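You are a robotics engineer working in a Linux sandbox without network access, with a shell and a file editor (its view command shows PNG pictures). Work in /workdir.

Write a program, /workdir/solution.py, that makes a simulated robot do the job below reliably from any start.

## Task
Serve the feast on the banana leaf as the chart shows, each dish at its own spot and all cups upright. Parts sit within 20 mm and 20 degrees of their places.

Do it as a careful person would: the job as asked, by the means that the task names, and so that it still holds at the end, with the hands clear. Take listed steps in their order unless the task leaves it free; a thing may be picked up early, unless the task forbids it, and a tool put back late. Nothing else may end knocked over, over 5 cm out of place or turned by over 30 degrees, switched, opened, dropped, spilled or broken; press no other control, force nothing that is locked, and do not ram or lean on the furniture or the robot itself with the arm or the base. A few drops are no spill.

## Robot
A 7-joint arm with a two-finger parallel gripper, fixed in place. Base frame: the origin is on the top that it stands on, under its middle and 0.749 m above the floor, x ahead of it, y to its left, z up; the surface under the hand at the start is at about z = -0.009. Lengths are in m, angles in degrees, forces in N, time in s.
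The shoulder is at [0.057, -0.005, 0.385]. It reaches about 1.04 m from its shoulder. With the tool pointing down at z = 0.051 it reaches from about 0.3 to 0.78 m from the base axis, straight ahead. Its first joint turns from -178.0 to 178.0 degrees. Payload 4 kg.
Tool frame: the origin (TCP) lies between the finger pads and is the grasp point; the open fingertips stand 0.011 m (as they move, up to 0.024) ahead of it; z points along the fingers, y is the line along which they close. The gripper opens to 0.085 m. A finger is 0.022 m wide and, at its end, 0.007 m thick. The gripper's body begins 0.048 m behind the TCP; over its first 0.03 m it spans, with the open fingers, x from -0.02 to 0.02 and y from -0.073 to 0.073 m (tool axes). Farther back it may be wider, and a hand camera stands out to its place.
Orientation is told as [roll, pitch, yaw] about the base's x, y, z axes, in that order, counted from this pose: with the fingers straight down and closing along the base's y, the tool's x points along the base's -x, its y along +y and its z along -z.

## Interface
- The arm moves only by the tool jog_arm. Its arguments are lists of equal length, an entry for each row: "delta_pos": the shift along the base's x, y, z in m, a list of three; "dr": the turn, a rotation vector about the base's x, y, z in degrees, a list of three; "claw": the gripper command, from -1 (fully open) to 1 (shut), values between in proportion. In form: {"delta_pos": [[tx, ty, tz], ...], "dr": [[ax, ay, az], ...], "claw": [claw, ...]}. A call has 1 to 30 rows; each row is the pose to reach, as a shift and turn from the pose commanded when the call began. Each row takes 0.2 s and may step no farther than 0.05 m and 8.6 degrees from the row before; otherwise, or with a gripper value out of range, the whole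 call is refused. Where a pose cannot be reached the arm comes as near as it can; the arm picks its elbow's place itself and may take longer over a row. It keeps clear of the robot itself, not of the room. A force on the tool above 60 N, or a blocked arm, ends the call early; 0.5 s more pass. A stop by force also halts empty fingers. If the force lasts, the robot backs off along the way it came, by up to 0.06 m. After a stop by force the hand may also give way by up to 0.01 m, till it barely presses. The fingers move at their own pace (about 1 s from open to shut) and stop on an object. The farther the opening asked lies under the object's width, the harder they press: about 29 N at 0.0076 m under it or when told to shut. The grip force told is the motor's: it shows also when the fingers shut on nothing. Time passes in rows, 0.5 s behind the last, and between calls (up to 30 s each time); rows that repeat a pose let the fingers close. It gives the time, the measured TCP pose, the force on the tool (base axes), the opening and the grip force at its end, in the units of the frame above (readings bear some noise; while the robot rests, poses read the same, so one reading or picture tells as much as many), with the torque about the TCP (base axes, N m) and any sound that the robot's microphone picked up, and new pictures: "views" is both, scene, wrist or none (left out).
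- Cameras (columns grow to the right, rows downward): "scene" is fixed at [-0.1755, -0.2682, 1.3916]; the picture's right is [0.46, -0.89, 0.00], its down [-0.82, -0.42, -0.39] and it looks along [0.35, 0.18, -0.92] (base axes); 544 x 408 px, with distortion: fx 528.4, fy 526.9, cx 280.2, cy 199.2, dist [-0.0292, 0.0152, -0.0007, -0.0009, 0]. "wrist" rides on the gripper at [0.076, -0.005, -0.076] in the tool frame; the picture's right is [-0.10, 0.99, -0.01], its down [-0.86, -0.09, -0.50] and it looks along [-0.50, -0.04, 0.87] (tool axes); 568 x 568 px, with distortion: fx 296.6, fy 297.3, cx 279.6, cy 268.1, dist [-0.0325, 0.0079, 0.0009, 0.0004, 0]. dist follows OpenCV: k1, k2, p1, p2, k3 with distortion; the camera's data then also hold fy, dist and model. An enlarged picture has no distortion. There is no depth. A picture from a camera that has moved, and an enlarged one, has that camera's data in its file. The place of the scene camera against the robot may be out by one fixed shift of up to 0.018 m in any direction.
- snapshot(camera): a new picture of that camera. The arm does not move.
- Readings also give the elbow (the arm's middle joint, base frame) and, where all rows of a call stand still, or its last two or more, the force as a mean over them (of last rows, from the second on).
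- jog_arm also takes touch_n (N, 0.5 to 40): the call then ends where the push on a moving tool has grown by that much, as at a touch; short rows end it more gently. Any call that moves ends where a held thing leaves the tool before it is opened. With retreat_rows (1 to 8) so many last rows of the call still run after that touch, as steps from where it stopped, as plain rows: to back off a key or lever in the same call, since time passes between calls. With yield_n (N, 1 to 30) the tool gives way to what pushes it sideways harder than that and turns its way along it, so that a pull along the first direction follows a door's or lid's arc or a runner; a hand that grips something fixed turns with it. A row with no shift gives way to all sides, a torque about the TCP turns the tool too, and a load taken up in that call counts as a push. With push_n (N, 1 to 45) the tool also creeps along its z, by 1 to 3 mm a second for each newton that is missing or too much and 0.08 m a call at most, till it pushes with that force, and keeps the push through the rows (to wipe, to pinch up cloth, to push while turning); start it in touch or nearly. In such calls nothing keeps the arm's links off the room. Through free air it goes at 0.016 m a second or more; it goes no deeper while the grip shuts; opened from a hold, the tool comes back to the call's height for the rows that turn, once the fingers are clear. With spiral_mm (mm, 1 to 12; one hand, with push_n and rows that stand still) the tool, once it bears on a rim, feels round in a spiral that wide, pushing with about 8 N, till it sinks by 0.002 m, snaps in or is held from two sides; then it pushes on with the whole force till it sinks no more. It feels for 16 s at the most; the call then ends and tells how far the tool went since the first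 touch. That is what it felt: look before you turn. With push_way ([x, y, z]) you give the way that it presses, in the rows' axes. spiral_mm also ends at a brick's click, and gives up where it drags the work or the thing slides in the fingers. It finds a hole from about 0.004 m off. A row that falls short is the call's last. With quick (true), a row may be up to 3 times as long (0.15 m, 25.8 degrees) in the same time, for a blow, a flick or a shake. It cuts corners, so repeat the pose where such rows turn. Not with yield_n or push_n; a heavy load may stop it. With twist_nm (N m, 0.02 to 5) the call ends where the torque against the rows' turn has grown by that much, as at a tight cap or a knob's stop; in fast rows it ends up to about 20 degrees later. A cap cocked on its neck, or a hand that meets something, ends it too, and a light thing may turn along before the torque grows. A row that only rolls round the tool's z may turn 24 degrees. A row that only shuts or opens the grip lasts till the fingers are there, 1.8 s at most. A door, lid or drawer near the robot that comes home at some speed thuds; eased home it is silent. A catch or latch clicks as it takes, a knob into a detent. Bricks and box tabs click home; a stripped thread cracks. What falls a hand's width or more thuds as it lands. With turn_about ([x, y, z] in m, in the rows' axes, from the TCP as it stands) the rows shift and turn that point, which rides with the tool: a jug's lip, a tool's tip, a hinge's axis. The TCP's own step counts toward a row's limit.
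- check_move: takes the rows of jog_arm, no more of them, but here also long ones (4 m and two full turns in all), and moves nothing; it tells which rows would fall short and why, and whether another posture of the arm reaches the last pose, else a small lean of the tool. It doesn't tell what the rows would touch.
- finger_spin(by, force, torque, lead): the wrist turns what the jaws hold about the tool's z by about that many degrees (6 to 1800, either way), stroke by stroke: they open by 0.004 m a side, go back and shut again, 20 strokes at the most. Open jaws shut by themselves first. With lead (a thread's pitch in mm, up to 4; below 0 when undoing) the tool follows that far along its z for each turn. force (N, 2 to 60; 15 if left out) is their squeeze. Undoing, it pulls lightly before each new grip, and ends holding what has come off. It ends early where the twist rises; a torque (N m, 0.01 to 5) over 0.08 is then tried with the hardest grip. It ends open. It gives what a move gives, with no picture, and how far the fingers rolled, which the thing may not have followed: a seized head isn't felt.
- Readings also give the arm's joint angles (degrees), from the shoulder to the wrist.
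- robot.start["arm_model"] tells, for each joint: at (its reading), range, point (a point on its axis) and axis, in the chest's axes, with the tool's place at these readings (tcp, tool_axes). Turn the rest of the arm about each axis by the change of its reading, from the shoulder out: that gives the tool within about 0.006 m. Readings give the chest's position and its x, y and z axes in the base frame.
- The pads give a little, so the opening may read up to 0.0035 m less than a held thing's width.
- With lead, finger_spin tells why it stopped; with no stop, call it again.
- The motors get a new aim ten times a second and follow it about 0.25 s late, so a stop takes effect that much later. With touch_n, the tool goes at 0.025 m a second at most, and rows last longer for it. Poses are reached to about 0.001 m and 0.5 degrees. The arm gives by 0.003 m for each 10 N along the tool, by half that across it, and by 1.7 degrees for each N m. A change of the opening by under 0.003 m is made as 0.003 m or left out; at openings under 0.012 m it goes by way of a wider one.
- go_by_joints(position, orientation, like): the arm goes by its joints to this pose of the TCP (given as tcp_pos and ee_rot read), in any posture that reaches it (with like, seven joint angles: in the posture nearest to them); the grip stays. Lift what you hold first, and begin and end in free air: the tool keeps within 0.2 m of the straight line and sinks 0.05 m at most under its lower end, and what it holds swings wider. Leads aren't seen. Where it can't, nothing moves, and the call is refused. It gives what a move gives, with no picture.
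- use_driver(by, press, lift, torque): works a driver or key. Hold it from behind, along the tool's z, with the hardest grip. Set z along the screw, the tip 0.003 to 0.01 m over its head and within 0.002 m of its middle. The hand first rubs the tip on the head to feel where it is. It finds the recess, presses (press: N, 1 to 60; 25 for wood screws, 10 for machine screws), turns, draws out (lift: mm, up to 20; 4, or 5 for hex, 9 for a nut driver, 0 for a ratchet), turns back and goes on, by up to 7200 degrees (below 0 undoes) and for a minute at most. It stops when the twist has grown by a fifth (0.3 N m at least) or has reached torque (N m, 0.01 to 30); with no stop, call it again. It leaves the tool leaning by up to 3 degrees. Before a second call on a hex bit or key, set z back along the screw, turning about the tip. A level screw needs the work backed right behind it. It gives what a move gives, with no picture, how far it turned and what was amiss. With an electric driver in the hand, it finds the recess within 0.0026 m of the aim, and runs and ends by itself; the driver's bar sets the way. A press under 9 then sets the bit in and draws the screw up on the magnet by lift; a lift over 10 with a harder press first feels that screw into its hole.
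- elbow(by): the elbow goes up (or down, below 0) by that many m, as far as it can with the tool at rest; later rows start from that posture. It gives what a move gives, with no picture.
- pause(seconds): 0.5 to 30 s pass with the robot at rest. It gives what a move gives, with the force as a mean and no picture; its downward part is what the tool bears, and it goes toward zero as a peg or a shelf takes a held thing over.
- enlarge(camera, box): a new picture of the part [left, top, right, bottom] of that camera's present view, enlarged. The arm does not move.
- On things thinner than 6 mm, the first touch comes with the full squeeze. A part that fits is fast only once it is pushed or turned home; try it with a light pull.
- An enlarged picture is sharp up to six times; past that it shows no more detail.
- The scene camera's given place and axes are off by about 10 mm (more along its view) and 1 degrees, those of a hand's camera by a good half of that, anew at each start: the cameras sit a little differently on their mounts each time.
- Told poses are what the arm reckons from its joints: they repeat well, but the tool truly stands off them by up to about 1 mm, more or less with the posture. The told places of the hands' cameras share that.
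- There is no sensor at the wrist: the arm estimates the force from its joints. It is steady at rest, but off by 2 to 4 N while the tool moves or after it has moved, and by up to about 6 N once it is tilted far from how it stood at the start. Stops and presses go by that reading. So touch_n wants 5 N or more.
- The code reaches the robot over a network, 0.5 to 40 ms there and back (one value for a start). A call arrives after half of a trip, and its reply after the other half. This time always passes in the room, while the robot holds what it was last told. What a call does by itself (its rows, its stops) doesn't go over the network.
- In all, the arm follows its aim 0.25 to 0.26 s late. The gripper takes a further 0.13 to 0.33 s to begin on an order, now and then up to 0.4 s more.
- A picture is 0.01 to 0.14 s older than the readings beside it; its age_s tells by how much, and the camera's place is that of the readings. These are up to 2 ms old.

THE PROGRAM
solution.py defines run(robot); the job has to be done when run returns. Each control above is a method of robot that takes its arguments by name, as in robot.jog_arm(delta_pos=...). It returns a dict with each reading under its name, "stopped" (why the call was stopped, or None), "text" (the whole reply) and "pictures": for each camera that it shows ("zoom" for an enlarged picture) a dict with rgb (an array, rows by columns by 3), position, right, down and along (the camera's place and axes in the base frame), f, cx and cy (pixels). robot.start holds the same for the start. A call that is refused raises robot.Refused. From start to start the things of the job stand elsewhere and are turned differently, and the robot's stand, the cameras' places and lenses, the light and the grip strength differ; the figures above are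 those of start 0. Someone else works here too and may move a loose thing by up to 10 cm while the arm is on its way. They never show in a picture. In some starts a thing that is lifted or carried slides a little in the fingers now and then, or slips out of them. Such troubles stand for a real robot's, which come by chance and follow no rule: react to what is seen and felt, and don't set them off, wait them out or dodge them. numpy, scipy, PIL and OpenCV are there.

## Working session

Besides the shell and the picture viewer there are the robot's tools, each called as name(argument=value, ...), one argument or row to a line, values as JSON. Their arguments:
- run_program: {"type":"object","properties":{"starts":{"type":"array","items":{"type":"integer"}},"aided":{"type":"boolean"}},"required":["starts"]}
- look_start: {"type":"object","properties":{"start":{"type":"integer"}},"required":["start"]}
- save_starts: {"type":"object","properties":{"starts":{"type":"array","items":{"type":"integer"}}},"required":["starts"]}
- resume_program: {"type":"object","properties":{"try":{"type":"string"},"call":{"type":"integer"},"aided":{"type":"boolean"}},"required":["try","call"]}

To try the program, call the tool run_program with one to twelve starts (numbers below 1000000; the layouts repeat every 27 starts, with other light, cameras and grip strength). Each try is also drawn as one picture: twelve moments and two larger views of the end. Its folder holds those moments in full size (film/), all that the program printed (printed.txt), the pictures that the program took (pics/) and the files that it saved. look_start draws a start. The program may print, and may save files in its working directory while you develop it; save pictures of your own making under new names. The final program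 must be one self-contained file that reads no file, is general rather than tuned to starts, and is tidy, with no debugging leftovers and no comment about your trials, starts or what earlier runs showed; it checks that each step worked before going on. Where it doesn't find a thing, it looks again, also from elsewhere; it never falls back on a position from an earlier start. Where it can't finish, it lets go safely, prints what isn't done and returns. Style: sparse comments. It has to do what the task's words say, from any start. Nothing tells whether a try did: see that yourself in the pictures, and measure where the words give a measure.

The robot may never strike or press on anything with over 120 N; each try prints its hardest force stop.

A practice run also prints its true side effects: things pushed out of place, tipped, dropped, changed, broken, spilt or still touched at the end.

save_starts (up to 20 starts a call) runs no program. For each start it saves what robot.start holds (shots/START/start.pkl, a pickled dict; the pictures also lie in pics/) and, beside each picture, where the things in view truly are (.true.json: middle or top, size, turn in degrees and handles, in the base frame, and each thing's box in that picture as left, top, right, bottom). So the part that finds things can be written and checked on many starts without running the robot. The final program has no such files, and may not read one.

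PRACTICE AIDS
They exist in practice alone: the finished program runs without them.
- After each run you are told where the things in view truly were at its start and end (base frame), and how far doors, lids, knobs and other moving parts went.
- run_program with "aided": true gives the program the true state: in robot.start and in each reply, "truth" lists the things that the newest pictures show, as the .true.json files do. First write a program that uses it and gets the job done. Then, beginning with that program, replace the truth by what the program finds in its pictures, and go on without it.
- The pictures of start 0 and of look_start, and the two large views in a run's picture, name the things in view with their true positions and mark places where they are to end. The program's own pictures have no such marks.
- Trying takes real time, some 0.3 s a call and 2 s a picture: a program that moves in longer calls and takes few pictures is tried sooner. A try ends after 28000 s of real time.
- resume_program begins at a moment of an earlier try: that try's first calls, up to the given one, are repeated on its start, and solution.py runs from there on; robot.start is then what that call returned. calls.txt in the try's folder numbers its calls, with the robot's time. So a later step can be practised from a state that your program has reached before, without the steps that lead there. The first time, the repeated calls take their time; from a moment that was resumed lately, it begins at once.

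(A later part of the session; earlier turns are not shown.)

View /workdir/tmp/l1.png

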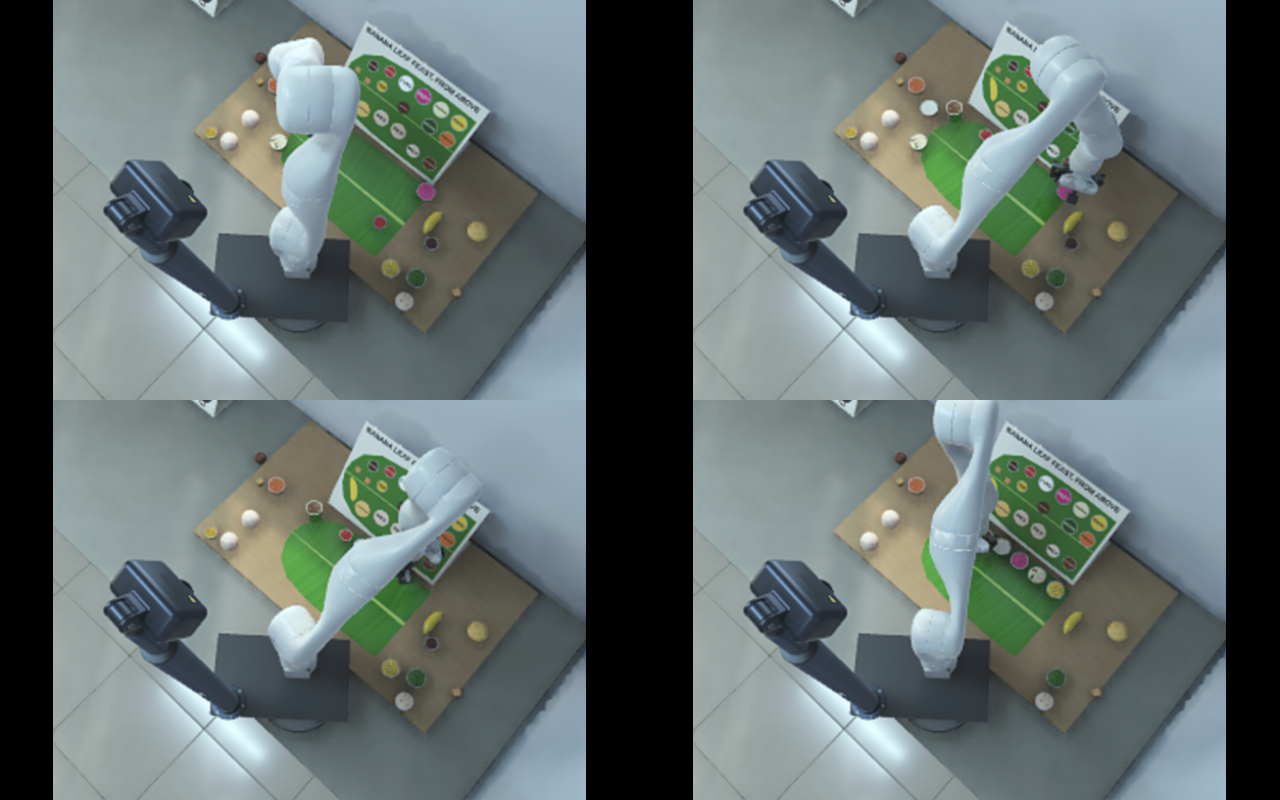

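View /workdir/tmp/e1.png

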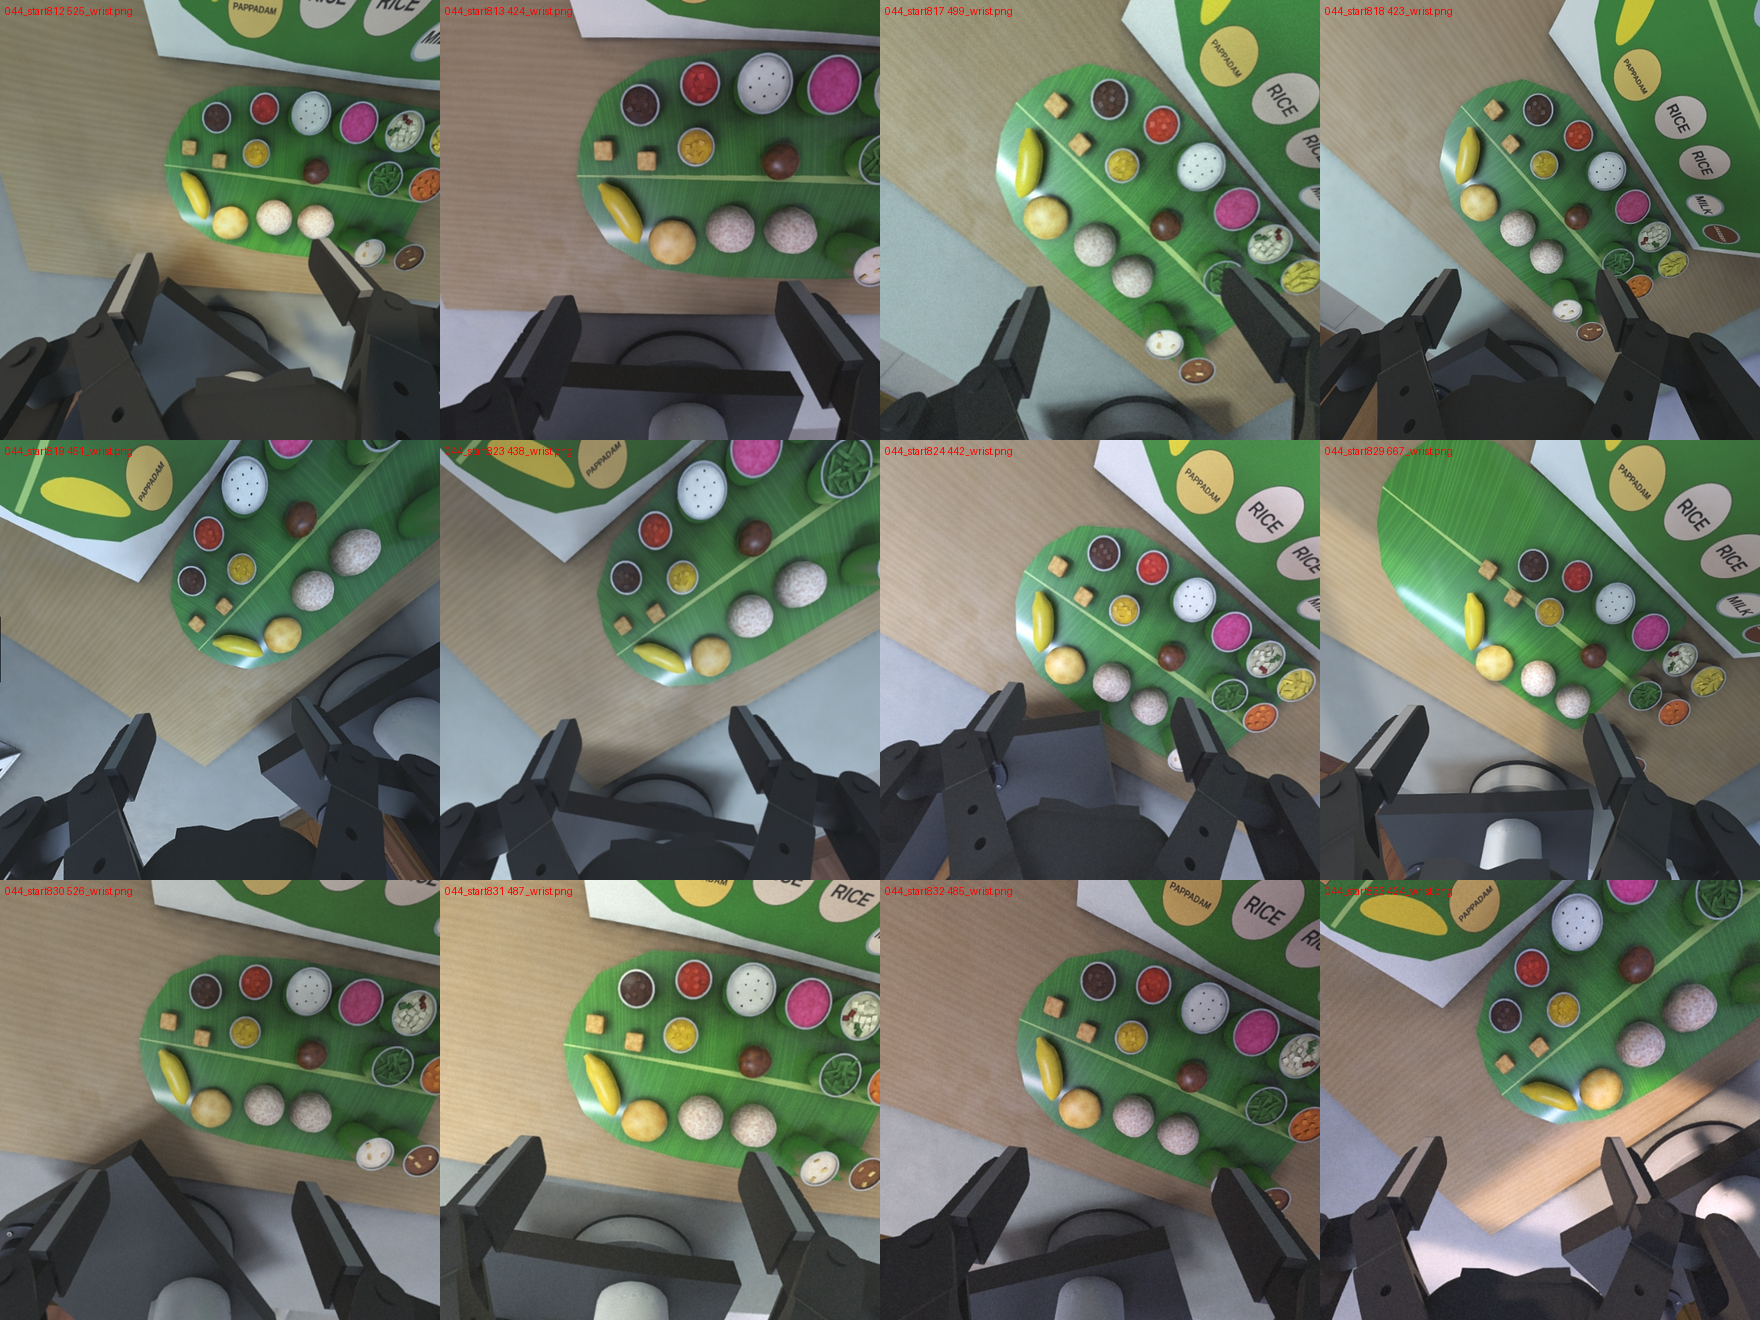

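```bash
cd /workdir && cat src/30_room.py && cat tmp/c41.py && cat tmp/w.py
```

```text
# ---------------------------------------------------------------- chart, leaf and board

class Sheet:
    """A grid of points in the x-y plane of a frame, on which pictures are laid."""

    def __init__(self, frame, low, high, step):
        self.frame, self.low, self.step = frame, np.array(low), step
        x, y = np.meshgrid(np.arange(low[0], high[0], step), np.arange(low[1], high[1], step))
        self.points = apply(frame, np.stack([x, y, 0 * x], -1))

    def local(self, cells):
        flat = self.low + self.step * np.asarray(cells, float)
        return np.concatenate([flat, 0 * flat[..., :1]], -1)

    def vote(self, views, test):
        """Where most of the views that see a point pass the test on its tone."""
        total = 0
        for view in views:
            tone, seen = view.sample(self.points)
            total = total + np.where(test(tone), 1, -1) * seen
        return total > 0

    def blend(self, views):
        """One picture of the sheet, mostly from the views that show each point sharpest."""
        total, weights = 0, 1e-12
        for view in views:
            tone, seen = view.sample(self.points)
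            sight = view.eye - self.points
            weight = (seen * np.maximum(sight @ self.frame[:3, 2], 0) / dot(sight, sight))[..., None] ** 6
            total, weights = total + weight * tone, weights + weight
        return (total / weights).astype(np.float32)


def blobs(mask):
    found = cv2.findContours(mask.astype(np.uint8), cv2.RETR_EXTERNAL, cv2.CHAIN_APPROX_NONE)[0]
    return sorted(found, key=cv2.contourArea, reverse=True)


def solid(mask, close, trim):
    """The blobs of a mask once gaps are closed, holes filled and thin parts cut off."""
    mask = cv2.morphologyEx(mask.astype(np.uint8), cv2.MORPH_CLOSE, disc(close))
    return blobs(cv2.morphologyEx(cv2.fillPoly(mask, blobs(mask), 1), cv2.MORPH_OPEN, disc(trim)))


def filled(blob, like):
    return cv2.fillPoly(np.zeros(like.shape[:2], np.uint8), [blob], 1)


def round_hull(flat, count, carried):
    """Evenly spaced points round the hull of flat points: what they carry, and outward normals."""
    order = cv2.convexHull(flat.astype(np.float32), returnPoints=False)[:, 0]
    order = np.r_[order, order[0]]
    sides = np.diff(flat[order], axis=0)
    run = np.r_[0, np.cumsum(norm(sides))]
    stations = np.linspace(0, run[-1], 2 * count + 1)
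    values = np.stack([np.interp(stations, run, column) for column in np.c_[flat, carried][order].T], -1)
    along = unit(np.diff(values[::2, :2], axis=0))
    return values[1::2, 2:], along[:, ::-1] * (1, -1)


def chart_plane(points):
    """A frame on the leaning plane that holds most points: x to the right, y up the slope."""
    points = points[(points[:, 2] > 0.04) & (points[:, 2] < 0.35)]
    if len(points) < 15:
        raise Trouble('the chart is not in sight')
    a, b, c = points[np.random.default_rng(0).integers(len(points), size=(3, 400))]
    normals = unit(np.cross(b - a, c - a))
    near = abs(dot(points - a[:, None], normals[:, None])) < 0.005
    leaning = (abs(normals[:, 2]) < 0.9) & (abs(normals[:, 2]) > 0.1)
    points = points[near[np.argmax(near.sum(1) * leaning)]]
    if len(points) < 15:
        raise Trouble('the chart is not in sight')
    middle = points.mean(0)
    normal = np.linalg.svd(points - middle, full_matrices=False)[2][2]
    normal *= np.sign(normal[2])
    right = unit(np.cross(Z, normal))
    up = np.cross(normal, right)
    return pose(middle - up * middle[2] / up[2], np.c_[right, up, normal])


class Chart:
    """Where the chart stands, and what is drawn on it."""

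    def __init__(self, views, points):
        self.frame = chart_plane(points)
        sheet = Sheet(self.frame, (-0.4, 0.015), (0.4, 0.36), 0.002)
        green = solid(sheet.vote(views, is_green), 3, 3)
        if not green or cv2.contourArea(green[0]) * sheet.step ** 2 < 0.02:
            raise Trouble('the chart is not in sight')
        drawn = sheet.local(green[0][:, 0])
        self.low, self.high = drawn.min(0), drawn.max(0)
        self.middle = apply(self.frame, (self.low + self.high) / 2)[0]
        self.right = self.frame[:3, 0]
        self.back = np.cross(Z, self.right)

    def behind_foot(self, points):
        return (points - pos(self.frame)) @ self.back

    def clearance(self, points):
        half = max((self.high[0] - self.low[0]) / 2, 0.17) + 0.011
        return outside((points - pos(self.frame)) @ self.frame[:3, 2],
                       abs((points - self.middle) @ self.right) - half, points[..., 2] - 0.285)

    def leaf_guess(self, views):
        """The middle and length of the green patch that lies before the chart."""
        sheet = Sheet(pose(0.007 * Z), (-0.3, -0.9), (1.0, 0.9), 0.003)
        green = solid(sheet.vote(views, is_green) & (self.behind_foot(sheet.points) < 0), 3, 10)
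        if not green or cv2.contourArea(green[0]) * sheet.step ** 2 < 0.03:
            raise Trouble('the leaf is not in sight')
        axes = np.c_[self.right, self.back, Z]
        patch = apply(sheet.frame, sheet.local(green[0][:, 0])) @ axes
        return axes @ (patch.min(0) + patch.max(0)) / 2, np.ptp(patch[:, 0])

    def read(self, views):
        """The paper's tone, the drawn leaf's outline and the icons, scaled to a leaf of usual length."""
        sheet = Sheet(self.frame, self.low - 0.01, self.high + 0.01, 0.0008)
        tone = sheet.blend(views)
        hull = cv2.convexHull(solid(is_green(tone), 6, 3)[0])
        leaf = filled(hull, tone)
        white = np.median(tone[cv2.dilate(leaf, disc(3)) == 0], 0)
        tone -= white
        middle = (hull.min(0) + hull.max(0)) / 2
        step = LEAF_LENGTH / np.ptp(hull[..., 0])
        green = greenness(tone)
        marks = (green < 0.6 * np.median(green[leaf > 0])) * cv2.erode(leaf, disc(4))
        marks = cv2.fillPoly(marks, blobs(marks), 1)
        midrib = cv2.morphologyEx(marks, cv2.MORPH_OPEN, np.ones((1, 101), np.uint8))
        masks = [filled(blob, tone) for blob in solid(marks - midrib, 0, 4)]
        icons = [Icon(mask, tone, middle, step) for mask in masks if cv2.erode(mask, disc(5)).sum() > 4]
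        return white, (hull[:, 0] - middle) * step, icons


class Icon:
    """A dish as the chart draws it: its place, size and colour, and how long its label is."""

    def __init__(self, mask, tone, origin, step):
        cells, tones = (np.argwhere(mask)[:, ::-1] - origin) * step, tone[mask > 0]
        core = cv2.erode(mask, disc(5))[mask > 0] > 0
        crisp = greenness(tones) <= np.percentile(greenness(tones), 70)
        self.frame = pose(np.r_[cells.mean(0), 0], about(Z, pointing(cells[crisp])))
        self.radius, self.slimness = step * np.sqrt(len(cells) / np.pi), slimness(cells)
        self.tone = np.median(tones[core], 0)
        ink = abs((tones - self.tone).mean(1)) * (norm(cells - cells.mean(0)) < 0.75 * self.radius)
        self.letters = slimness(cells[ink >= 0.5 * np.percentile(ink, 98)])


def slimness(cells):
    return np.sqrt(np.linalg.cond(np.cov(cells.T) + 1e-8 * np.eye(2)))


def pointing(cells):
    """The way of a long patch that has its bulge on the right, or of a square patch's sides."""
    spots = (cells - cells.mean(0)) @ (1, 1j)
    stretch = np.mean(spots ** 2)
    if abs(stretch) < 0.4 * np.mean(abs(spots) ** 2):
        return np.angle(-np.mean(spots ** 4)) / 4
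    angle = np.angle(stretch) / 2
    spots = spots * np.exp(-1j * angle)
    return angle + np.pi * (np.mean(spots.real ** 2 * spots.imag) < 0)


def fit_leaf(views, outline, middle, angle, scale):
    """Lay the drawn outline on the real leaf's edge; give the leaf's frame and scale."""
    def placed(x):
        return x[:3] + x[4] * points @ about(Z, x[3]).T

    def misfit(x):
        edge = eyes + rays * ((x[2] - eyes[:, 2]) / rays[:, 2])[:, None]
        return dot(edge - placed(x)[which], outward[which]) / 0.001

    points, normals = (np.pad(part, ((0, 0), (0, 1))) for part in round_hull(outline, 120, outline))
    x = np.r_[middle, angle, scale]
    for reach in (0.03, 0.015, 0.008, 0.006):
        outward, offsets, found = normals @ about(Z, x[3]).T, np.linspace(-reach, reach, 41), []
        probes = placed(x)[:, None] + offsets[:, None] * outward[:, None]
        for view in views:
            tone, seen = view.sample(probes)
            drop = greenness(tone)[:, :-6] - greenness(tone)[:, 6:]
            found += [(k, view.eye, probes[k, drop[k].argmax() + 3] - view.eye)
                      for k in np.flatnonzero(seen.all(1) & is_green(tone[:, 0]) & (drop.max(1) > 0.1))]
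        if len(found) < 60:
            raise Trouble('the edge of the leaf is not in sight')
        which, eyes, rays = map(np.array, zip(*found))
        x = least_squares(misfit, x, loss='cauchy', f_scale=reach / 0.006).x
    return pose(x[:3], about(Z, x[3])), x[4]


class Room:
    """The fixed things round the work, as far as they are known."""

    def __init__(self):
        self.chart = self.leaf = None
        self.level = 0.02

    def measure(self, views, outline):
        """Find the leaf, and the board's edges where the wood's warm colour ends."""
        middle, length = self.chart.leaf_guess(views)
        self.leaf, self.scale = fit_leaf(views, outline, middle, bearing(self.chart.right), length / LEAF_LENGTH)
        self.level = pos(self.leaf)[2]
        self.outline = (outline * self.scale).astype(np.float32)
        self.board = []
        for angle, first, span in ((np.pi, 0.25, 0.13), (0, 0.25, 0.13), (-np.pi / 2, 0.14, 0.4)):
            sheet = Sheet(self.leaf @ pose(-LEAF_THICK * Z, about(Z, angle)),
                          (first, -span), (first + 0.3, span), 0.002)
            warmth = np.median(sheet.blend(views) @ (1, 0, -1), 0)
            self.board.append(first + sheet.step * (np.argmax(warmth[:-2] - warmth[2:]) + 1))

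    def on_leaf(self, points):
        return (points - pos(self.leaf)) @ rot(self.leaf)

    def off_board(self, points):
        """How far the points lie out beyond the board's edge."""
        u, v, _ = np.moveaxis(self.on_leaf(points), -1, 0)
        left, right, near = self.board
        return outside(-u - left, u - right, -v - near)

    def ground(self, point):
        if cv2.pointPolygonTest(self.outline, self.on_leaf(point)[:2].tolist(), False) > 0:
            return self.level
        return self.level - LEAF_THICK - BOARD_THICK * (self.off_board(point) > 0)

    def ground_clearance(self, points):
        u, v, over = np.moveaxis(self.on_leaf(points), -1, 0)
        length, width = abs(self.outline).max(0)
        return np.min([outside(over, abs(u) - length, abs(v) - width),
                       outside(over + LEAF_THICK, self.off_board(points) - 0.003),
                       over + LEAF_THICK + BOARD_THICK], 0)

    def clearance(self, points):
        """Distance to the chart and to the wall behind it."""
        if not self.chart:
            return points[..., 2] - 0.1
        return np.minimum(self.chart.clearance(points), 0.17 - self.chart.behind_foot(points))

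    def stray(self, points):
        """How far the points are out beyond the ends of the work, where a wall may stand."""
        if not self.chart:
            return 0 * points[..., 0]
        return np.maximum(0, abs((points - self.chart.middle) @ self.chart.right) - 0.52)

    def hides(self, eye, points):
        ray = points + np.linspace(0, 0.9, 25)[:, None, None] ** 1.5 * (eye - points)
        return np.minimum(self.chart.clearance(ray), body_clearance(ray)).min(0) < 0


from w import *
import os
def go(run):
    E=pickle.load(open(run+'/first.pkl','rb'))
    _,room,D,F,views=resume(run.split('/')[-1]);out=[]
    for sigma in (0,1.0):
        V=views(1,E['call'])[:18]
        if sigma:
            for v in V: v.rgb=cv2.GaussianBlur(v.rgb,(0,0),sigma)
        white,outline,icons=room.chart.read(V);m=[(0,9,'',(0,'',''),0)]
        S['note']=lambda *a:m.append(a)
        try:
            D=lay_out(icons,room);inv=np.linalg.inv(room.leaf)
            G=sorted([(d.name,*(pos(inv@d.goal)[:2]/room.scale),np.degrees(bearing((inv@d.goal)[:3,0]))) for d in D])
        except Trouble: G=None
        out.append((m[-1][1],len(icons),G,m[-1]))
    return run.split('/')[-1],out
if __name__=='__main__':
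    from multiprocessing import Pool
    cv2.setNumThreads(0)
    runs=[os.path.dirname(f) for p in ('027','034','038','040') for f in sorted(glob.glob('/workdir/runs/%s*/first.pkl'%p))]
    R=Pool(2).map(go,runs)
    for k in (0,1):
        print('misfit',' '.join('%.2f'%o[k][0] for _,o in R));print('count',[(n,o[k][1]) for n,o in R if o[k][1]!=18])
        A=np.array([[g[1:] for g in o[k][2]] for _,o in R if o[k][2]]);names=[g[0] for g in R[0][1][0][2]];M=np.median(A,0)
        print('worst mm',dict(zip(names,(1000*norm((A-M)[...,:2]).max(0)).round(1))))
        for j,n in enumerate(names):
            if n in('chunk','banana'): print(n,A[:,j,2].min().round(1),A[:,j,2].max().round(1))
        print('swap',sorted((round(o[k][3][3][0],2),*o[k][3][3][1:],n[-3:]) for n,o in R)[:5]);print('worst',sorted((round(o[k][0],2),o[k][3][2],n[-3:],round(1000*o[k][3][4],1)) for n,o in R)[-5:])
from det import *
def resume(run,name='first'):
    run=sorted(glob.glob('/workdir/runs/'+run+'*'))[-1]
    E=pickle.load(open(run+'/%s.pkl'%name,'rb'));room=Room();vars(room).update(E['room']);room.chart=Chart.__new__(Chart);vars(room.chart).update(E['chart'])
    shapes={k:Shape(f,p,np.multiply(s,room.scale/1000)) for k,(f,p,*s) in SHAPES.items()}
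    D=[Dish(n,shapes[m[1]],m[3],g,f,l) for m,(n,g,f,l) in zip(MENU,E['dishes'])]
    return run,room,D,Finder(room,E['white'],D),lambda a,b:views_of(run,S,E['cal'],b,a)[0]
def crop(v,p,rad,size,polys=()):
    c=v.project(p);r=max(3,int(rad*v.focal[0]/((p-v.eye)@v.frame[:3,2])))
    im=cv2.resize(cv2.getRectSubPix(v.rgb,(2*r,2*r),tuple(map(float,c))),(size,size),interpolation=cv2.INTER_CUBIC)[...,::-1].copy()
    for P in polys: cv2.polylines(im,[cv2.convexHull(((v.project(P)-c)*size/2/r+size/2-0.5).round().astype(np.int32))],True,(0,255,0))
    return im
```

```bash
cd /workdir && cat src/70_task.py
```

```text
# ---------------------------------------------------------------- looking about

class Scout:
    """Takes the pictures from which the setting and the dishes are known."""

    def __init__(self, pilot):
        self.pilot, self.arm, self.room = pilot, pilot.arm, pilot.room
        self.dishes, self.finder = [], None

    @property
    def lost(self):
        return [dish for dish in self.dishes if dish.lost]

    def explore(self):
        """Read the chart, measure the leaf and find the dishes."""
        views, middle = self.find_setting()
        for nearness in (1.0, 1.15, 0.85):
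            views += self.survey(middle, nearness, with_chart=True)
            try:
                self.room.chart = Chart(views, self.arm.calibration.adjust(views))
                white, outline, icons = self.room.chart.read(views)
                self.room.measure(views, outline)
                self.dishes = lay_out(icons, self.room)
            except Trouble as trouble:
                print(f'Looking again: {trouble}.')
                continue
            self.finder = Finder(self.room, white, self.dishes)
            self.find_in(views)
            keep(self)  # DEV
            return
        raise Trouble('the chart and the leaf could not be made out')

    def find_setting(self):
        """Look round from high up till the chart and the leaf are found."""
        arm = self.arm
        angle = to_polar(arm.tool)[0]
        lifted = shifted(arm.tool, 0.03 * Z - 0.02 * heading(angle))
        arm.follow([lifted, pose(PIVOT + 0.38 * heading(angle) + 0.42 * Z, rot(arm.tool))])
        views = []
        for sweep, lean in (((50, 30, 10, -10, -30, -50), 0.42), ((-60, -40, -20, 0, 20, 40, 60), 0.6)):
            for step in np.radians(sweep) * (1 if angle > 0 else -1):
                if self.pilot.travel(from_polar([[step, 0.33, 0.46, 0, -lean, 0]]), opening=FULL_OPEN) is not None:
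                    views.append(arm.look())
            try:
                chart = Chart(views, arm.calibration.adjust(views))
                middle = chart.leaf_guess(views)[0]
            except Trouble:
                continue
            self.room.chart = chart
            return views, middle
        raise Trouble('the chart and the leaf were not found')

    def survey(self, middle, nearness=1.0, with_chart=False):
        """Pictures of the leaf and of all that stands round it."""
        chart = self.room.chart
        side = np.sign((pos(self.arm.tool) - middle) @ chart.right) * chart.right
        distance = 0.0013 * self.pilot.focal / nearness
        stops = [(middle + u * side + v * chart.back, distance)
                 for u, v in ((0.4, 0.13), (0.42, -0.13), (0.21, -0.16), (0.2, 0.05), (0, -0.08),
                              (-0.2, 0.05), (-0.21, -0.16), (-0.42, -0.13), (-0.4, 0.13))]
        if with_chart:
            stops[4:4] = [(chart.middle, 1.15 * distance, unit(chart.back - 1.2 * Z - k * side))
                          for k in (0.55, 0, -0.55)]
        return [view for stop in stops if (view := self.pilot.look_at(*stop))]

    def look_round(self, place, distance, count):
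        """Pictures of a place from so many sides."""
        sides = heading(bearing(place - PIVOT) + np.pi / 2 + np.arange(count) * 2 * np.pi / count)
        return [view for side in sides if (view := self.pilot.look_at(place, distance, unit(0.25 * side - Z)))]

    def find_upright(self, views, least):
        return self.finder.identify(self.lost, self.finder.search(self.lost, views), least)

    def find_stray(self, dish, views):
        """Take a closer look at what may be the dish, tipped over or resting on another."""
        for stray in self.finder.strays(dish, views) if dish.lost else ():
            note('stray', dish.name, pos(stray.frame), stray.frame[:3, 2].round(2), round(dish.claim(stray), 2))  # DEV
            if dish.lost and dish.claim(stray) > 0.35:
                ways = unit(np.array([(0.9, 0, -1), (0.3, 0.4, -1), (-0.3, -0.4, -1), (-0.9, 0, -1)]))
                close = [view for way in ways @ about(Z, bearing(stray.frame[:3, 2])).T
                         if (view := self.pilot.look_at(pos(stray.frame), 0.25, way))]
                close += views * (len(close) < 3)
                rivals = [other for other in self.lost if other is dish
                          or other.frame is not None and norm(pos(other.frame) - pos(stray.frame)) < 0.12]
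                self.finder.identify(self.lost, sum((self.finder.strays(other, close) for other in rivals), []), 0.52)

    def find_faint(self, dish, views):
        """What hardly stands out from the ground counts as the dish if a second look agrees."""
        for faint in apart(self.finder.search([dish], views), 2):
            if dish.lost and dish.claim(faint) > 0.4:
                place = pos(faint.frame)
                again = self.finder.search([dish], self.look_round(place, 0.27, 4))
                self.finder.identify([dish], [body for body in again if norm(pos(body.frame) - place) < 0.02], 0.45)

    def find_in(self, views):
        self.find_upright(views, 0.6)
        for find in (self.find_stray, self.find_faint):
            for dish in self.lost:
                find(dish, views)

    def glance(self, focus=None):
        self.finder.update(self.arm.look(), focus)

    def recover(self):
        """Look for the lost dishes: where they were, round about there, and then everywhere."""
        sought = [dish for dish in self.lost if dish.searches < 1]
        for dish in sought:
            views = []
            for distance, count in ((0.27, 2), (0.4, 3)):
                if dish.lost and dish.frame is not None:
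                    note('recover', dish.name, distance)  # DEV
                    views += self.look_round(pos(dish.frame), distance, count)
                    self.find_upright(views, 0.68)
            self.find_stray(dish, views)
        if any(dish.lost for dish in sought):
            note('resurvey', [dish.name for dish in self.lost])  # DEV
            self.find_in(self.survey(pos(self.room.leaf) - 0.04 * self.room.chart.back))
        for dish in sought:
            dish.searches += dish.lost

    def inspect(self):
        """Find all the dishes anew in pictures of the leaf."""
        places = apply(self.room.leaf, np.array([(0.12, 0.04, 0), (0.1, -0.07, 0), (0, 0, 0),
                                                 (-0.1, -0.07, 0), (-0.12, 0.04, 0)]))
        views = [view for place in places if (view := self.pilot.look_at(place, 0.3))]
        for dish in self.dishes:
            dish.lost, dish.searches = True, 0
        for dish in self.find_upright(views, 0.5):
            if dish.shape.form == 'cube' and dish.is_served() and dish.tries < 5:
                if view := self.pilot.look_at(pos(dish.frame), 0.21):
                    self.finder.tell_face(dish, view)


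# ---------------------------------------------------------------- handling a dish

class Waiter:
    """Takes one dish from where it stands to another place."""

    def __init__(self, scout):
        self.scout, self.pilot, self.arm, self.room = scout, scout.pilot, scout.arm, scout.room
        self.load = None  # the dish between the fingers, with its pose against the tool

    def bodies(self, but):
        return [(dish.shape, dish.frame) for dish in self.scout.dishes if dish is not but and dish.frame is not None]

    def station(self, shape, frame, play=PICK_PLAY):
        return Station(self.pilot, shape, frame, play)

    def bring(self, dish, targets):
        """Try to take the dish to the first target to which there is a way; give that target, or None."""
        bodies = self.bodies(dish)
        source = self.station(dish.shape, dish.frame)
        if source.costs(bodies).min() > 2.5:
            source = self.station(dish.shape, dish.frame, TIGHT_PLAY)
        routes = (set_out(self.pilot, source, target, bodies) for target in targets)
        route = next(filter(None, routes), None) if np.isfinite(source.costs(bodies)).any() else None
        if route is None:
            note('no route', dish.name)  # DEV
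            return None
        dish.tries += 1
        missing = len(self.scout.lost)
        self.scout.glance(dish)
        if not dish.lost and (len(self.scout.lost) == missing or dish.tries % 3 == 0):
            self.transfer(dish, route)
        return route.target

    def transfer(self, dish, route):
        arm, source, target = self.arm, route.source, route.target
        mend = dish.frame @ np.linalg.inv(source.frame)
        start, hover = mend @ source.tool[route.take], mend @ source.hover(route.take)
        if not (arm.move(hover) and self.feel_to(start, 0.003) and self.clasp(dish)):
            note('PICK FAILED', dish.name, arm.reading['stopped'], arm.opening, gap_between(arm.tool, start))  # DEV
            print(f'No hold on the {dish.name}; looking for it again.')
            self.release(source.opening, hover)
            dish.lost = True
            return
        lifted = self.carry_along(line(start, route.way[0], 0.012))
        if lifted and self.carry_along(route.way) and self.set_down(dish, route):
            dish.frame, hover = target.frame, target.hover(route.give)
        elif self.holds() and self.carry_along(route.way[::-1]) and self.feel_to(start, 0.04):
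            print(f'The {dish.name} did not get there and was put back.')
        else:
            note('SLIPPED', dish.name, lifted, arm.reading['stopped'], pos(arm.tool))  # DEV
            print(f'The {dish.name} {"slipped out" if lifted else "did not lift"}; looking for it again.')
            dish.frame, dish.lost = at_height(pose(pos(arm.tool)), self.room.level + dish.shape.half[2]), True
            hover = at_height(arm.tool, max(pos(hover)[2], pos(arm.tool)[2] + 0.03)) if lifted else hover
        self.release(target.opening, hover)
        self.scout.glance(dish)

    def feel_to(self, goal, slack):
        """Go straight to the goal, gently at the end; a touch short of it is tried once more."""
        arm = self.arm
        for _ in range(2):
            left = pos(arm.tool) - pos(goal)
            near = shifted(goal, unit(left) * min(norm(left), 0.01))
            arm.follow(joined(line(arm.tool, near, 0.005), line(near, goal, 0.002)), touch_n=7)
            note('feel', arm.reading['stopped'] is not None, (pos(arm.tool) - pos(goal)).round(4), arm.reading['ft_force'], arm.reading['gripper_force'])  # DEV
            if norm(pos(arm.tool) - pos(goal)) < 0.0025:
                break
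        return norm(pos(arm.tool) - pos(goal)) < slack

    def clasp(self, dish):
        """Close the fingers on the dish: on soft food by small steps, and no farther than it takes."""
        arm, shape = self.arm, dish.shape
        opening = shape.width + (0.002 if shape.is_soft else -0.004)
        enough = shape.grip * (1 + 0.2 * shape.is_soft * max(dish.tries - 2, 0))
        for _ in range(10 if shape.is_soft else 4):
            arm.grip(opening)
            if arm.squeeze() > enough:
                note('held', dish.name, round(shape.width, 4), round(1000 * (arm.asked - shape.width), 1), round(1000 * (arm.opening - shape.width), 1), arm.reading['gripper_force'])  # DEV
                self.load = replace(dish, frame=np.linalg.inv(arm.tool) @ dish.frame)
                return arm.opening < shape.width + 0.005
            opening = min(arm.opening - 0.0009, opening - 0.0004)
        return False

    def holds(self):
        """Tell whether the dish is still in the fingers; soft food may be held too lightly to be felt."""
        held = replace(self.load, frame=self.arm.tool @ self.load.frame)
        if PEEK and held.shape.is_soft: note('peek', held.name, round(self.arm.squeeze(), 2), self.scout.finder.confirm(replace(held), self.arm.look()), held.frame.ravel().round(5).tolist())  # DEV
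        return self.arm.squeeze() > 0.25 or held.shape.is_soft and self.scout.finder.confirm(held, self.arm.look())

    def carry_along(self, way):
        """Go the rest of the way for as long as the dish stays in the fingers."""
        arm = self.arm
        for _ in range(3):
            arrived = arm.follow(way[norm(pos(way) - pos(arm.tool)).argmin():])
            slid = 'held thing' in (arm.reading['stopped'] or '')
            if not arrived: note('CARRY STOP', arm.reading['stopped'], arm.opening, arm.reading['gripper_force'])  # DEV
            if not self.holds():
                return False
            if not slid:
                break
        return arrived

    def set_down(self, dish, route):
        """Lower the held dish till it stands; after an early touch, a picture must show it standing there."""
        press = dish.shape.is_cup * (0.0005 + 0.002 * is_lying(route.source.frame))
        landed = self.feel_to(shifted(route.end, -press * Z), 0.014)
        return landed or self.scout.finder.confirm(replace(dish, frame=route.target.frame), self.arm.look(), 0.01)

    def release(self, opening, hover):
        self.arm.grip(opening)
        self.load = None
        self.arm.move(hover, 0.015)

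    def let_go(self):
        """Put down whatever is held right where it is."""
        here = self.arm.tool
        if self.load and self.holds():
            self.feel_to(at_height(here, self.room.level), 0)
            self.release(self.arm.opening + PICK_PLAY, here)


# ---------------------------------------------------------------- the job

class Feast:
    """Decides which dish is moved next, and where to."""

    def __init__(self, scout, waiter):
        self.scout, self.waiter, self.room, self.dishes = scout, waiter, scout.room, scout.dishes
        self.spots = Spots(scout.pilot, self.dishes)

    def match_twins(self):
        """Give dishes that are alike the spots that are nearer to them."""
        for a, b in combinations(self.dishes, 2):
            if a.name == b.name and not (a.lost or b.lost):
                gaps = np.sqrt(norm(pos(np.array([[a.frame], [b.frame]])) - pos(np.array([a.goal, b.goal]))))
                if gaps.trace() > gaps[::-1].trace() + 0.02:
                    a.frame, b.frame, a.parking, b.parking = b.frame, a.frame, b.parking, a.parking

    def is_free(self, dish):
        there = replace(dish, frame=dish.goal)
        return all(spacing(other, there) > 0.003 for other in self.dishes if other is not dish and not other.lost)

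    def can_take(self, dish):
        """Tell whether the dish is known, not given up, and has no other resting on it."""
        return not dish.lost and dish.tries < 12 and not any(
            other.bottom > dish.bottom + 0.01 and spacing(dish, other) < -0.008 for other in self.scout.finder.known)

    def free_places(self, dish):
        """Places on the bare board that have room round them and are easy to reach."""
        room = self.room
        places = Sheet(room.leaf, (-0.6, -0.3), (0.6, 0.15), 0.015).points.reshape(-1, 3)
        bodies = self.waiter.bodies(dish) + [(other.shape, other.goal) for other in self.dishes]
        gaps = np.min([shape.distance(frame, places) for shape, frame in bodies]
                      + [self.scout.pilot.fixed_gap(places + 0.08 * Z) - 0.06, 0.03 - room.off_board(places)], 0)
        worth = (np.minimum(gaps, 0.1) - 0.05 * norm(places - pos(dish.frame))
                 - 0.5 * np.maximum(0, abs(norm(places - PIVOT) - 0.43) - 0.1))
        worth[(gaps < dish.shape.radius + 0.02) | (room.off_board(places) > -0.045)] = -np.inf
        chosen = []
        while len(chosen) < 3 and np.isfinite(worth).any():
            chosen.append(places[worth.argmax()])
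            worth[norm(places - chosen[-1]) < 0.12] = -np.inf
        return chosen

    def parking(self, dish):
        """Stations to set a dish aside at: upright, or else lying so that it is easy to stand up."""
        def station(place, axes):
            return self.waiter.station(shape, self.scout.finder.resting(shape, place, axes)[0])

        shape, places, bodies = dish.shape, self.free_places(dish), self.waiter.bodies(dish)
        yield from (station(place, rot(dish.goal)) for place in places)
        if is_lying(dish.frame) and not dish.parked:
            lying = (station(place, about(Z, bearing(place - PIVOT) + way) @ about(Y, np.pi / 2))
                     for way in np.radians(range(45, 360, 45)) for place in places)
            yield from sorted(lying, key=lambda each: each.costs(bodies)[abs(each.tilt) < shape.flattest].min())

    def put_in_place(self, dish):
        if self.is_free(dish): note('--- serve', dish.name, dish.tries, pos(dish.frame))  # DEV
        return self.is_free(dish) and self.waiter.bring(dish, [self.spots.stations[dish]]) is not None

    def set_aside(self, dish):
        note('--- park?', dish.name, dish.parked)  # DEV
        if station := self.waiter.bring(dish, self.parking(dish)):
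            note('parked at', pos(station.frame), station.frame[:3, 2])  # DEV
            dish.parking = pos(station.frame)
        return station is not None

    def hindrances(self, dish):
        """The dishes that leave the hand the least room at this one or, once it is parked, at its spot."""
        station = self.spots.stations[dish] if dish.parked else self.waiter.station(dish.shape, dish.frame)
        distance = {other: spacing(station, other) for other in self.scout.finder.known if other is not dish}
        near = sorted((other for other in distance if distance[other] < 0.13), key=distance.get)
        if not near or not len(station.usable):
            return []
        gaps = np.array([station.gaps([(other.shape, other.frame)], station.usable) for other in near])
        grip = np.argmin(station.cost[station.usable] + np.minimum(narrowness(gaps), 4).sum(0))
        return [near[k] for k in np.argsort(np.minimum(gaps[:, grip], 0.01), kind='stable')[:4]]

    def make_room(self, dish):
        """Set neighbours aside till the dish can be moved."""
        dish.tries += 3
        for other in self.hindrances(dish):
            note('--- make room', dish.name, other.name)  # DEV
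            if self.can_take(other) and self.set_aside(other):
                self.scout.recover()
                if dish.lost or (self.put_in_place if dish.parked else self.set_aside)(dish):
                    return

    def step(self):
        """Serve a dish, or else set one aside; tell whether there was anything to try."""
        self.match_twins()
        served = [dish for dish in self.dishes if dish.is_served()]
        waiting = [dish for dish in self.dishes if dish not in served and self.can_take(dish)]
        waiting.sort(key=lambda dish: (dish.tries // 3, self.room.ground(pos(dish.frame)) < self.room.level,
                                       -self.room.on_leaf(pos(dish.goal))[1]))
        bearable = max(self.spots.hardship(served) + 0.2, 1.0)
        if any(self.put_in_place(dish) for dish in waiting if self.spots.hardship(served + [dish]) <= bearable):
            return True
        if waiting and not any(self.set_aside(dish) for dish in waiting if is_lying(dish.frame) or not dish.parked):
            self.make_room(min(waiting, key=lambda dish: (dish.parked, dish.tries)))
        return bool(waiting)

    def work(self):
        """Go on for as long as there is anything to try; tell whether there was."""
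        for count in range(100):
            self.scout.recover()
            if not self.step():
                break
        return count > 0

    def serve(self):
        self.work()
        for _ in range(5):
            self.scout.inspect()
            if not self.work():
                break


def run(robot):
    scout = Scout(Pilot(Arm(robot), Room()))
    waiter = Waiter(scout)
    try:
        scout.explore()
        Feast(scout, waiter).serve()
    except (Trouble, robot.Refused) as trouble:
        print(f'Stopped: {trouble}.')
        waiter.let_go()
    scout.pilot.rise()
    left = [dish.name for dish in scout.dishes if not dish.is_served(0.015, np.radians(17))]
    if scout.dishes: keep(scout, 'end')  # DEV
    if left or not scout.dishes:
        print(f'Not served: {", ".join(left) or "the whole feast"}.')
    else:
        print('The feast is served.')
```

```bash
cd /workdir && cat tmp/det.py | head -60; cat src/20_camera.py; grep -n "def look" -A14 src/50_arm.py; head -60 runs/044_start829/calls.txt | cut -c1-110; ls runs/044_start829/pics | head -60 | tr '\n' ' '
```

```text
import sys;sys.path.insert(0,'/workdir')
from dev import *
import time
S=source();globals().update({k:v for k,v in S.items() if k[0]!='_'})
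KEY={'thoran':'thoran','curd':'curd','beet':'beet','avial':'avial','fried bean':'beans','pumpkin':'pumpkin','ginger':'ginger','mango':'mango','lime':'lime','jaggery pay':'jaggery payasam','milk':'milk payasam','mound':'rice','papp':'pappadam','fritter':'fritter','chunk':'chunk','small banana':'banana'}
def nm(t): return next((v for k,v in KEY.items() if k in t['name']),None)
SH={m[0]:m[1] for m in MENU}
def one(run):
    t0=time.time();V,cal,room,white,icons=setting(run,S);T=truth_of(run)
    shapes={k:Shape(f,np.array(s)*room.scale/1000) for k,(f,*s) in SHAPES.items()};inv={v:k for k,v in shapes.items()}
    F=Finder(room,white);G=F.search(V,list(shapes.values()))
    return run,T,[(inv[g.shape],g.frame,g.merit,g.tone) for g in G],time.time()-t0
if __name__=='__main__':
    from multiprocessing import Pool
    cv2.setNumThreads(0)
    pickle.dump(Pool(2).map(one,runs_surveyed()),open('tmp/det.pkl','wb'))
# ---------------------------------------------------------------- pictures

def lookup(image, pixels):
    flat = np.ascontiguousarray(pixels, np.float32).reshape(-1, 2)
    rows = np.pad(flat, ((0, 512 - len(flat) % 512), (0, 0))).reshape(-1, 512, 2)
    values = cv2.remap(image, rows, None, cv2.INTER_LINEAR, borderMode=cv2.BORDER_REPLICATE)
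    return values.reshape((-1,) + image.shape[2:])[:len(flat)].reshape(pixels.shape[:-1] + image.shape[2:])


def disc(radius):
    return cv2.getStructuringElement(cv2.MORPH_ELLIPSE, (2 * radius + 1,) * 2)


def greenness(tone):
    return tone[..., 1] - np.maximum(tone[..., 0], tone[..., 2])


def is_green(tone):
    return greenness(tone) > 0.2


def told_tool(reading):
    return pose(reading['tcp_pos'], Rotation.from_euler('xyz', reading['ee_rot'], True).as_matrix() @ TOLD_ZERO)


def edge_field(tone):
    """Edge directions as vectors of twice their angle; sharp edges give about 1 at any contrast."""
    dx, dy = (cv2.Sobel(tone, cv2.CV_32F, *order, scale=1 / 8) for order in ((1, 0), (0, 1)))
    dx, dy = (d - 0.4 * d.mean(-1, keepdims=True) for d in (dx, dy))
    xx, yy, xy = dot(dx, dx), dot(dy, dy), dot(dx, dy)
    level = 2 * cv2.GaussianBlur(xx + yy, (0, 0), 2.5) + 10 * np.median((xx + yy)[::4, ::4]) + 3e-4
    return np.stack([xx - yy, 2 * xy], -1) / level[..., None]


class View:
    """A picture of the hand's camera, with the place from which it was taken."""

    def __init__(self, reading, calibration):
        picture = reading['pictures']['wrist']
        self.rgb = picture['rgb']
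        self.focal = np.array([picture['f'], picture.get('fy', picture['f'])])
        self.middle = np.array([picture['cx'], picture['cy']]) - 0.5
        self.lens = np.array(picture.get('dist', np.zeros(5)), float)
        axes = np.c_[picture['right'], picture['down'], picture['along']]
        self.told = pose(picture['position'], turn(turn_vector(axes)))
        self.angles = np.radians(reading['joint angles'])
        self.frame = calibration.cameras([self])[0]
        self.tool = calibration.error(self.angles) @ told_tool(reading)
        self.clear = np.pad(np.ones(np.subtract(self.rgb.shape[:2], 6), np.float32), 3)
        for corners in hand_parts(reading['gripper_width']):
            if corners[0, 2] > -0.065:
                self.cover(apply(self.tool, corners), 6 if calibration.values.any() else 18)

    @cached_property
    def tone(self):
        """Logarithm of the colours, so that differences do not depend on the light."""
        return np.log(cv2.GaussianBlur(self.rgb.astype(np.float32), (0, 0), 0.6) + 12)

    @cached_property
    def edges(self):
        return edge_field(self.tone) * self.clear[..., None]

    @property
    def eye(self):
        return pos(self.frame)

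    def cover(self, points, margin, wholly=True):
        hull = cv2.convexHull(self.project(points).round().astype(np.int32))
        cv2.polylines(self.clear, [hull], True, 0, 2 * margin)
        if wholly:
            cv2.fillConvexPoly(self.clear, hull, 0)

    def project(self, points):
        local = (points - self.eye) @ rot(self.frame)
        depth = np.maximum(local[..., 2], 0.05 * norm(local))
        x, y = local[..., 0] / depth, local[..., 1] / depth
        k1, k2, p1, p2, k3 = self.lens
        r2 = np.minimum(x * x + y * y, 3)
        gain = 1 + r2 * (k1 + r2 * (k2 + r2 * k3)) + 2 * p1 * y + 2 * p2 * x
        return np.stack([x * gain + p2 * r2, y * gain + p1 * r2], -1) * self.focal + self.middle

    def local_rays(self, pixels):
        bent = ((pixels - self.middle) / self.focal).reshape(-1, 1, 2)
        flat = cv2.undistortPoints(bent, np.eye(3), self.lens)[:, 0]
        return unit(np.c_[flat, np.ones(len(flat))])

    def sees(self, points):
        return lookup(self.clear, self.project(points)) > 0.99

    def sample(self, points):
        """The tone at these points, and whether they are in sight."""
        pixels = self.project(points)
        return lookup(self.tone, pixels), lookup(self.clear, pixels) > 0.99

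    @cached_property
    def features(self):
        """Rays and descriptors of key points, and whether each lies amid green."""
        sift = cv2.SIFT_create(900, contrastThreshold=0.02, enable_precise_upscale=True)
        keys, codes = sift.detectAndCompute(cv2.cvtColor(self.rgb, cv2.COLOR_RGB2GRAY),
                                            self.clear.astype(np.uint8))
        if len(keys) < 2:
            return None
        pixels = np.array([key.pt for key in keys])
        green = cv2.blur(is_green(self.tone).astype(np.float32), (61, 61))
        return self.local_rays(pixels), codes, lookup(green, pixels) > 0.25


class Matches:
    """Key points that were found again in a second view."""

    def __init__(self, views):
        rows = []
        usable = [(k, view.features) for k, view in enumerate(views) if view.features]
        for (i, (rays_i, codes_i, green)), (j, (rays_j, codes_j, _)) in combinations(usable, 2):
            if norm(views[i].eye - views[j].eye) > 0.05:
                rows += [(i, j, green[a.queryIdx], *rays_i[a.queryIdx], *rays_j[a.trainIdx])
                         for a, b in cv2.BFMatcher().knnMatch(codes_i, codes_j, k=2)
                         if a.distance < 0.78 * b.distance]
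        self.rows = np.reshape(rows, (-1, 9))
        self.rows = self.rows[abs(self.misses(np.array([view.frame for view in views]))) < 0.04]

    def rays(self, cameras):
        for side in range(2):
            frames = cameras[self.rows[:, side].astype(int)]
            yield pos(frames), dot(rot(frames), self.rows[:, None, 3 + 3 * side:6 + 3 * side])

    def misses(self, cameras):
        """The angles by which paired rays fail to meet."""
        (eye_a, a), (eye_b, b) = self.rays(cameras)
        base = eye_b - eye_a
        return dot(np.cross(a, b), base) / np.hypot(norm(np.cross(base, a)), norm(np.cross(base, b)))

    def green_points(self, cameras):
        """Where the rays of the key points that lie amid green meet."""
        (eye_a, a), (eye_b, b) = self.rays(cameras)
        normal = np.cross(a, b)
        depth = dot(np.cross(eye_b - eye_a, b), normal) / np.maximum(dot(normal, normal), 1e-9)
        good = (abs(self.misses(cameras)) < 0.003) & (norm(normal) > 0.15) & (depth > 0.1) & (depth < 1.2)
        return (eye_a + a * depth[:, None])[good & (self.rows[:, 2] > 0)]


class Calibration:
    """Corrections to the camera's told seat on the hand and to the told joint angles."""

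    SPREAD = np.repeat([0.007, 0.01, 0.0015], [3, 3, 7])

    def __init__(self, kinematics):
        self.kinematics = kinematics
        self.values = np.zeros(13)

    def error(self, angles):
        """What takes told poses of the hand to true ones, in these postures."""
        told, true = (self.kinematics.forward(angles.reshape(-1, 7) + by)[0] for by in (0, self.values[6:]))
        return (true @ np.linalg.inv(told)).reshape(angles.shape[:-1] + (4, 4))

    def cameras(self, views):
        return (self.error(np.array([view.angles for view in views])) @ np.array([view.told for view in views])
                @ pose(self.values[:3], turn(self.values[3:6])))

    def adjust(self, views):
        """Make the rays of the views meet; give the points amid green where they do."""
        def misfit(x, tolerance):
            self.values = x * self.SPREAD
            misses = matches.misses(self.cameras(views)) / tolerance
            return np.r_[0.5 * np.sign(misses) * np.sqrt(np.log1p(misses ** 2)), x]

        matches = Matches(views)
        x = np.zeros(13)
        for tolerance in (0.008, 0.003, 0.0012):
            x = least_squares(misfit, x, args=(tolerance,), diff_step=1e-5, ftol=1e-5).x
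        self.values = x * self.SPREAD
        cameras = self.cameras(views)
        for view, frame in zip(views, cameras):
            view.frame = frame
        return matches.green_points(cameras)


147:    def look(self):
148-        self.reading = self.robot.jog_arm(**self.rows(self.tool[None]), views='wrist')
149-        return View(self.reading, self.calibration)
150-
151-
1 2.1 s jog_arm
2 3.8 s jog_arm
3 11.8 s go_by_joints
4 12.9 s jog_arm
5 13.6 s jog_arm
6 15.2 s jog_arm
7 15.9 s jog_arm
8 17.4 s jog_arm
9 18.2 s jog_arm
10 19.7 s jog_arm
11 20.5 s jog_arm
12 22.0 s jog_arm
13 22.8 s jog_arm
14 24.3 s jog_arm
15 25.0 s jog_arm
16 31.6 s jog_arm
17 32.4 s jog_arm
18 38.1 s jog_arm
19 38.9 s jog_arm
20 44.5 s jog_arm
21 45.2 s jog_arm
22 51.0 s jog_arm
23 51.7 s jog_arm
24 57.7 s jog_arm
25 58.4 s jog_arm
26 63.8 s jog_arm
27 64.5 s jog_arm
28 69.7 s jog_arm
29 70.5 s jog_arm
30 76.3 s jog_arm
31 77.0 s jog_arm
32 81.4 s jog_arm
33 85.7 s jog_arm
34 86.5 s jog_arm
35 92.2 s jog_arm
36 93.0 s jog_arm
37 98.2 s jog_arm
38 98.9 s jog_arm
39 103.3 s jog_arm
40 104.0 s jog_arm
41 138.7 s jog_arm
42 142.7 s jog_arm
43 143.4 s jog_arm
44 145.0 s jog_arm
45 149.4 s jog_arm
46 150.7 s jog_arm
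47 151.6 s jog_arm
48 156.2 s jog_arm
49 158.5 s jog_arm
50 159.6 s jog_arm
51 161.4 s jog_arm
52 162.1 s jog_arm
53 167.2 s jog_arm
54 167.9 s jog_arm
55 169.0 s jog_arm
56 173.3 s jog_arm
57 174.7 s jog_arm
58 175.6 s jog_arm
59 178.3 s jog_arm
60 180.7 s jog_arm
000_scene.json 000_scene.png 000_wrist.json 000_wrist.png 006_wrist.json 006_wrist.png 008_wrist.json 008_wrist.png 011_wrist.json 011_wrist.png 013_wrist.json 013_wrist.png 015_wrist.json 015_wrist.png 018_wrist.json 018_wrist.png 021_wrist.json 021_wrist.png 024_wrist.json 024_wrist.png 027_wrist.json 027_wrist.png 030_wrist.json 030_wrist.png 033_wrist.json 033_wrist.png 036_wrist.json 036_wrist.png 039_wrist.json 039_wrist.png 042_wrist.json 042_wrist.png 046_wrist.json 046_wrist.png 050_wrist.json 050_wrist.png 053_wrist.json 053_wrist.png 055_wrist.json 055_wrist.png 060_wrist.json 060_wrist.png 071_wrist.json 071_wrist.png 074_wrist.json 074_wrist.png 084_wrist.json 084_wrist.png 088_wrist.json 088_wrist.png 099_wrist.json 099_wrist.png 103_wrist.json 103_wrist.png 113_wrist.json 113_wrist.png 116_wrist.json 116_wrist.png 126_wrist.json 126_wrist.png 
```

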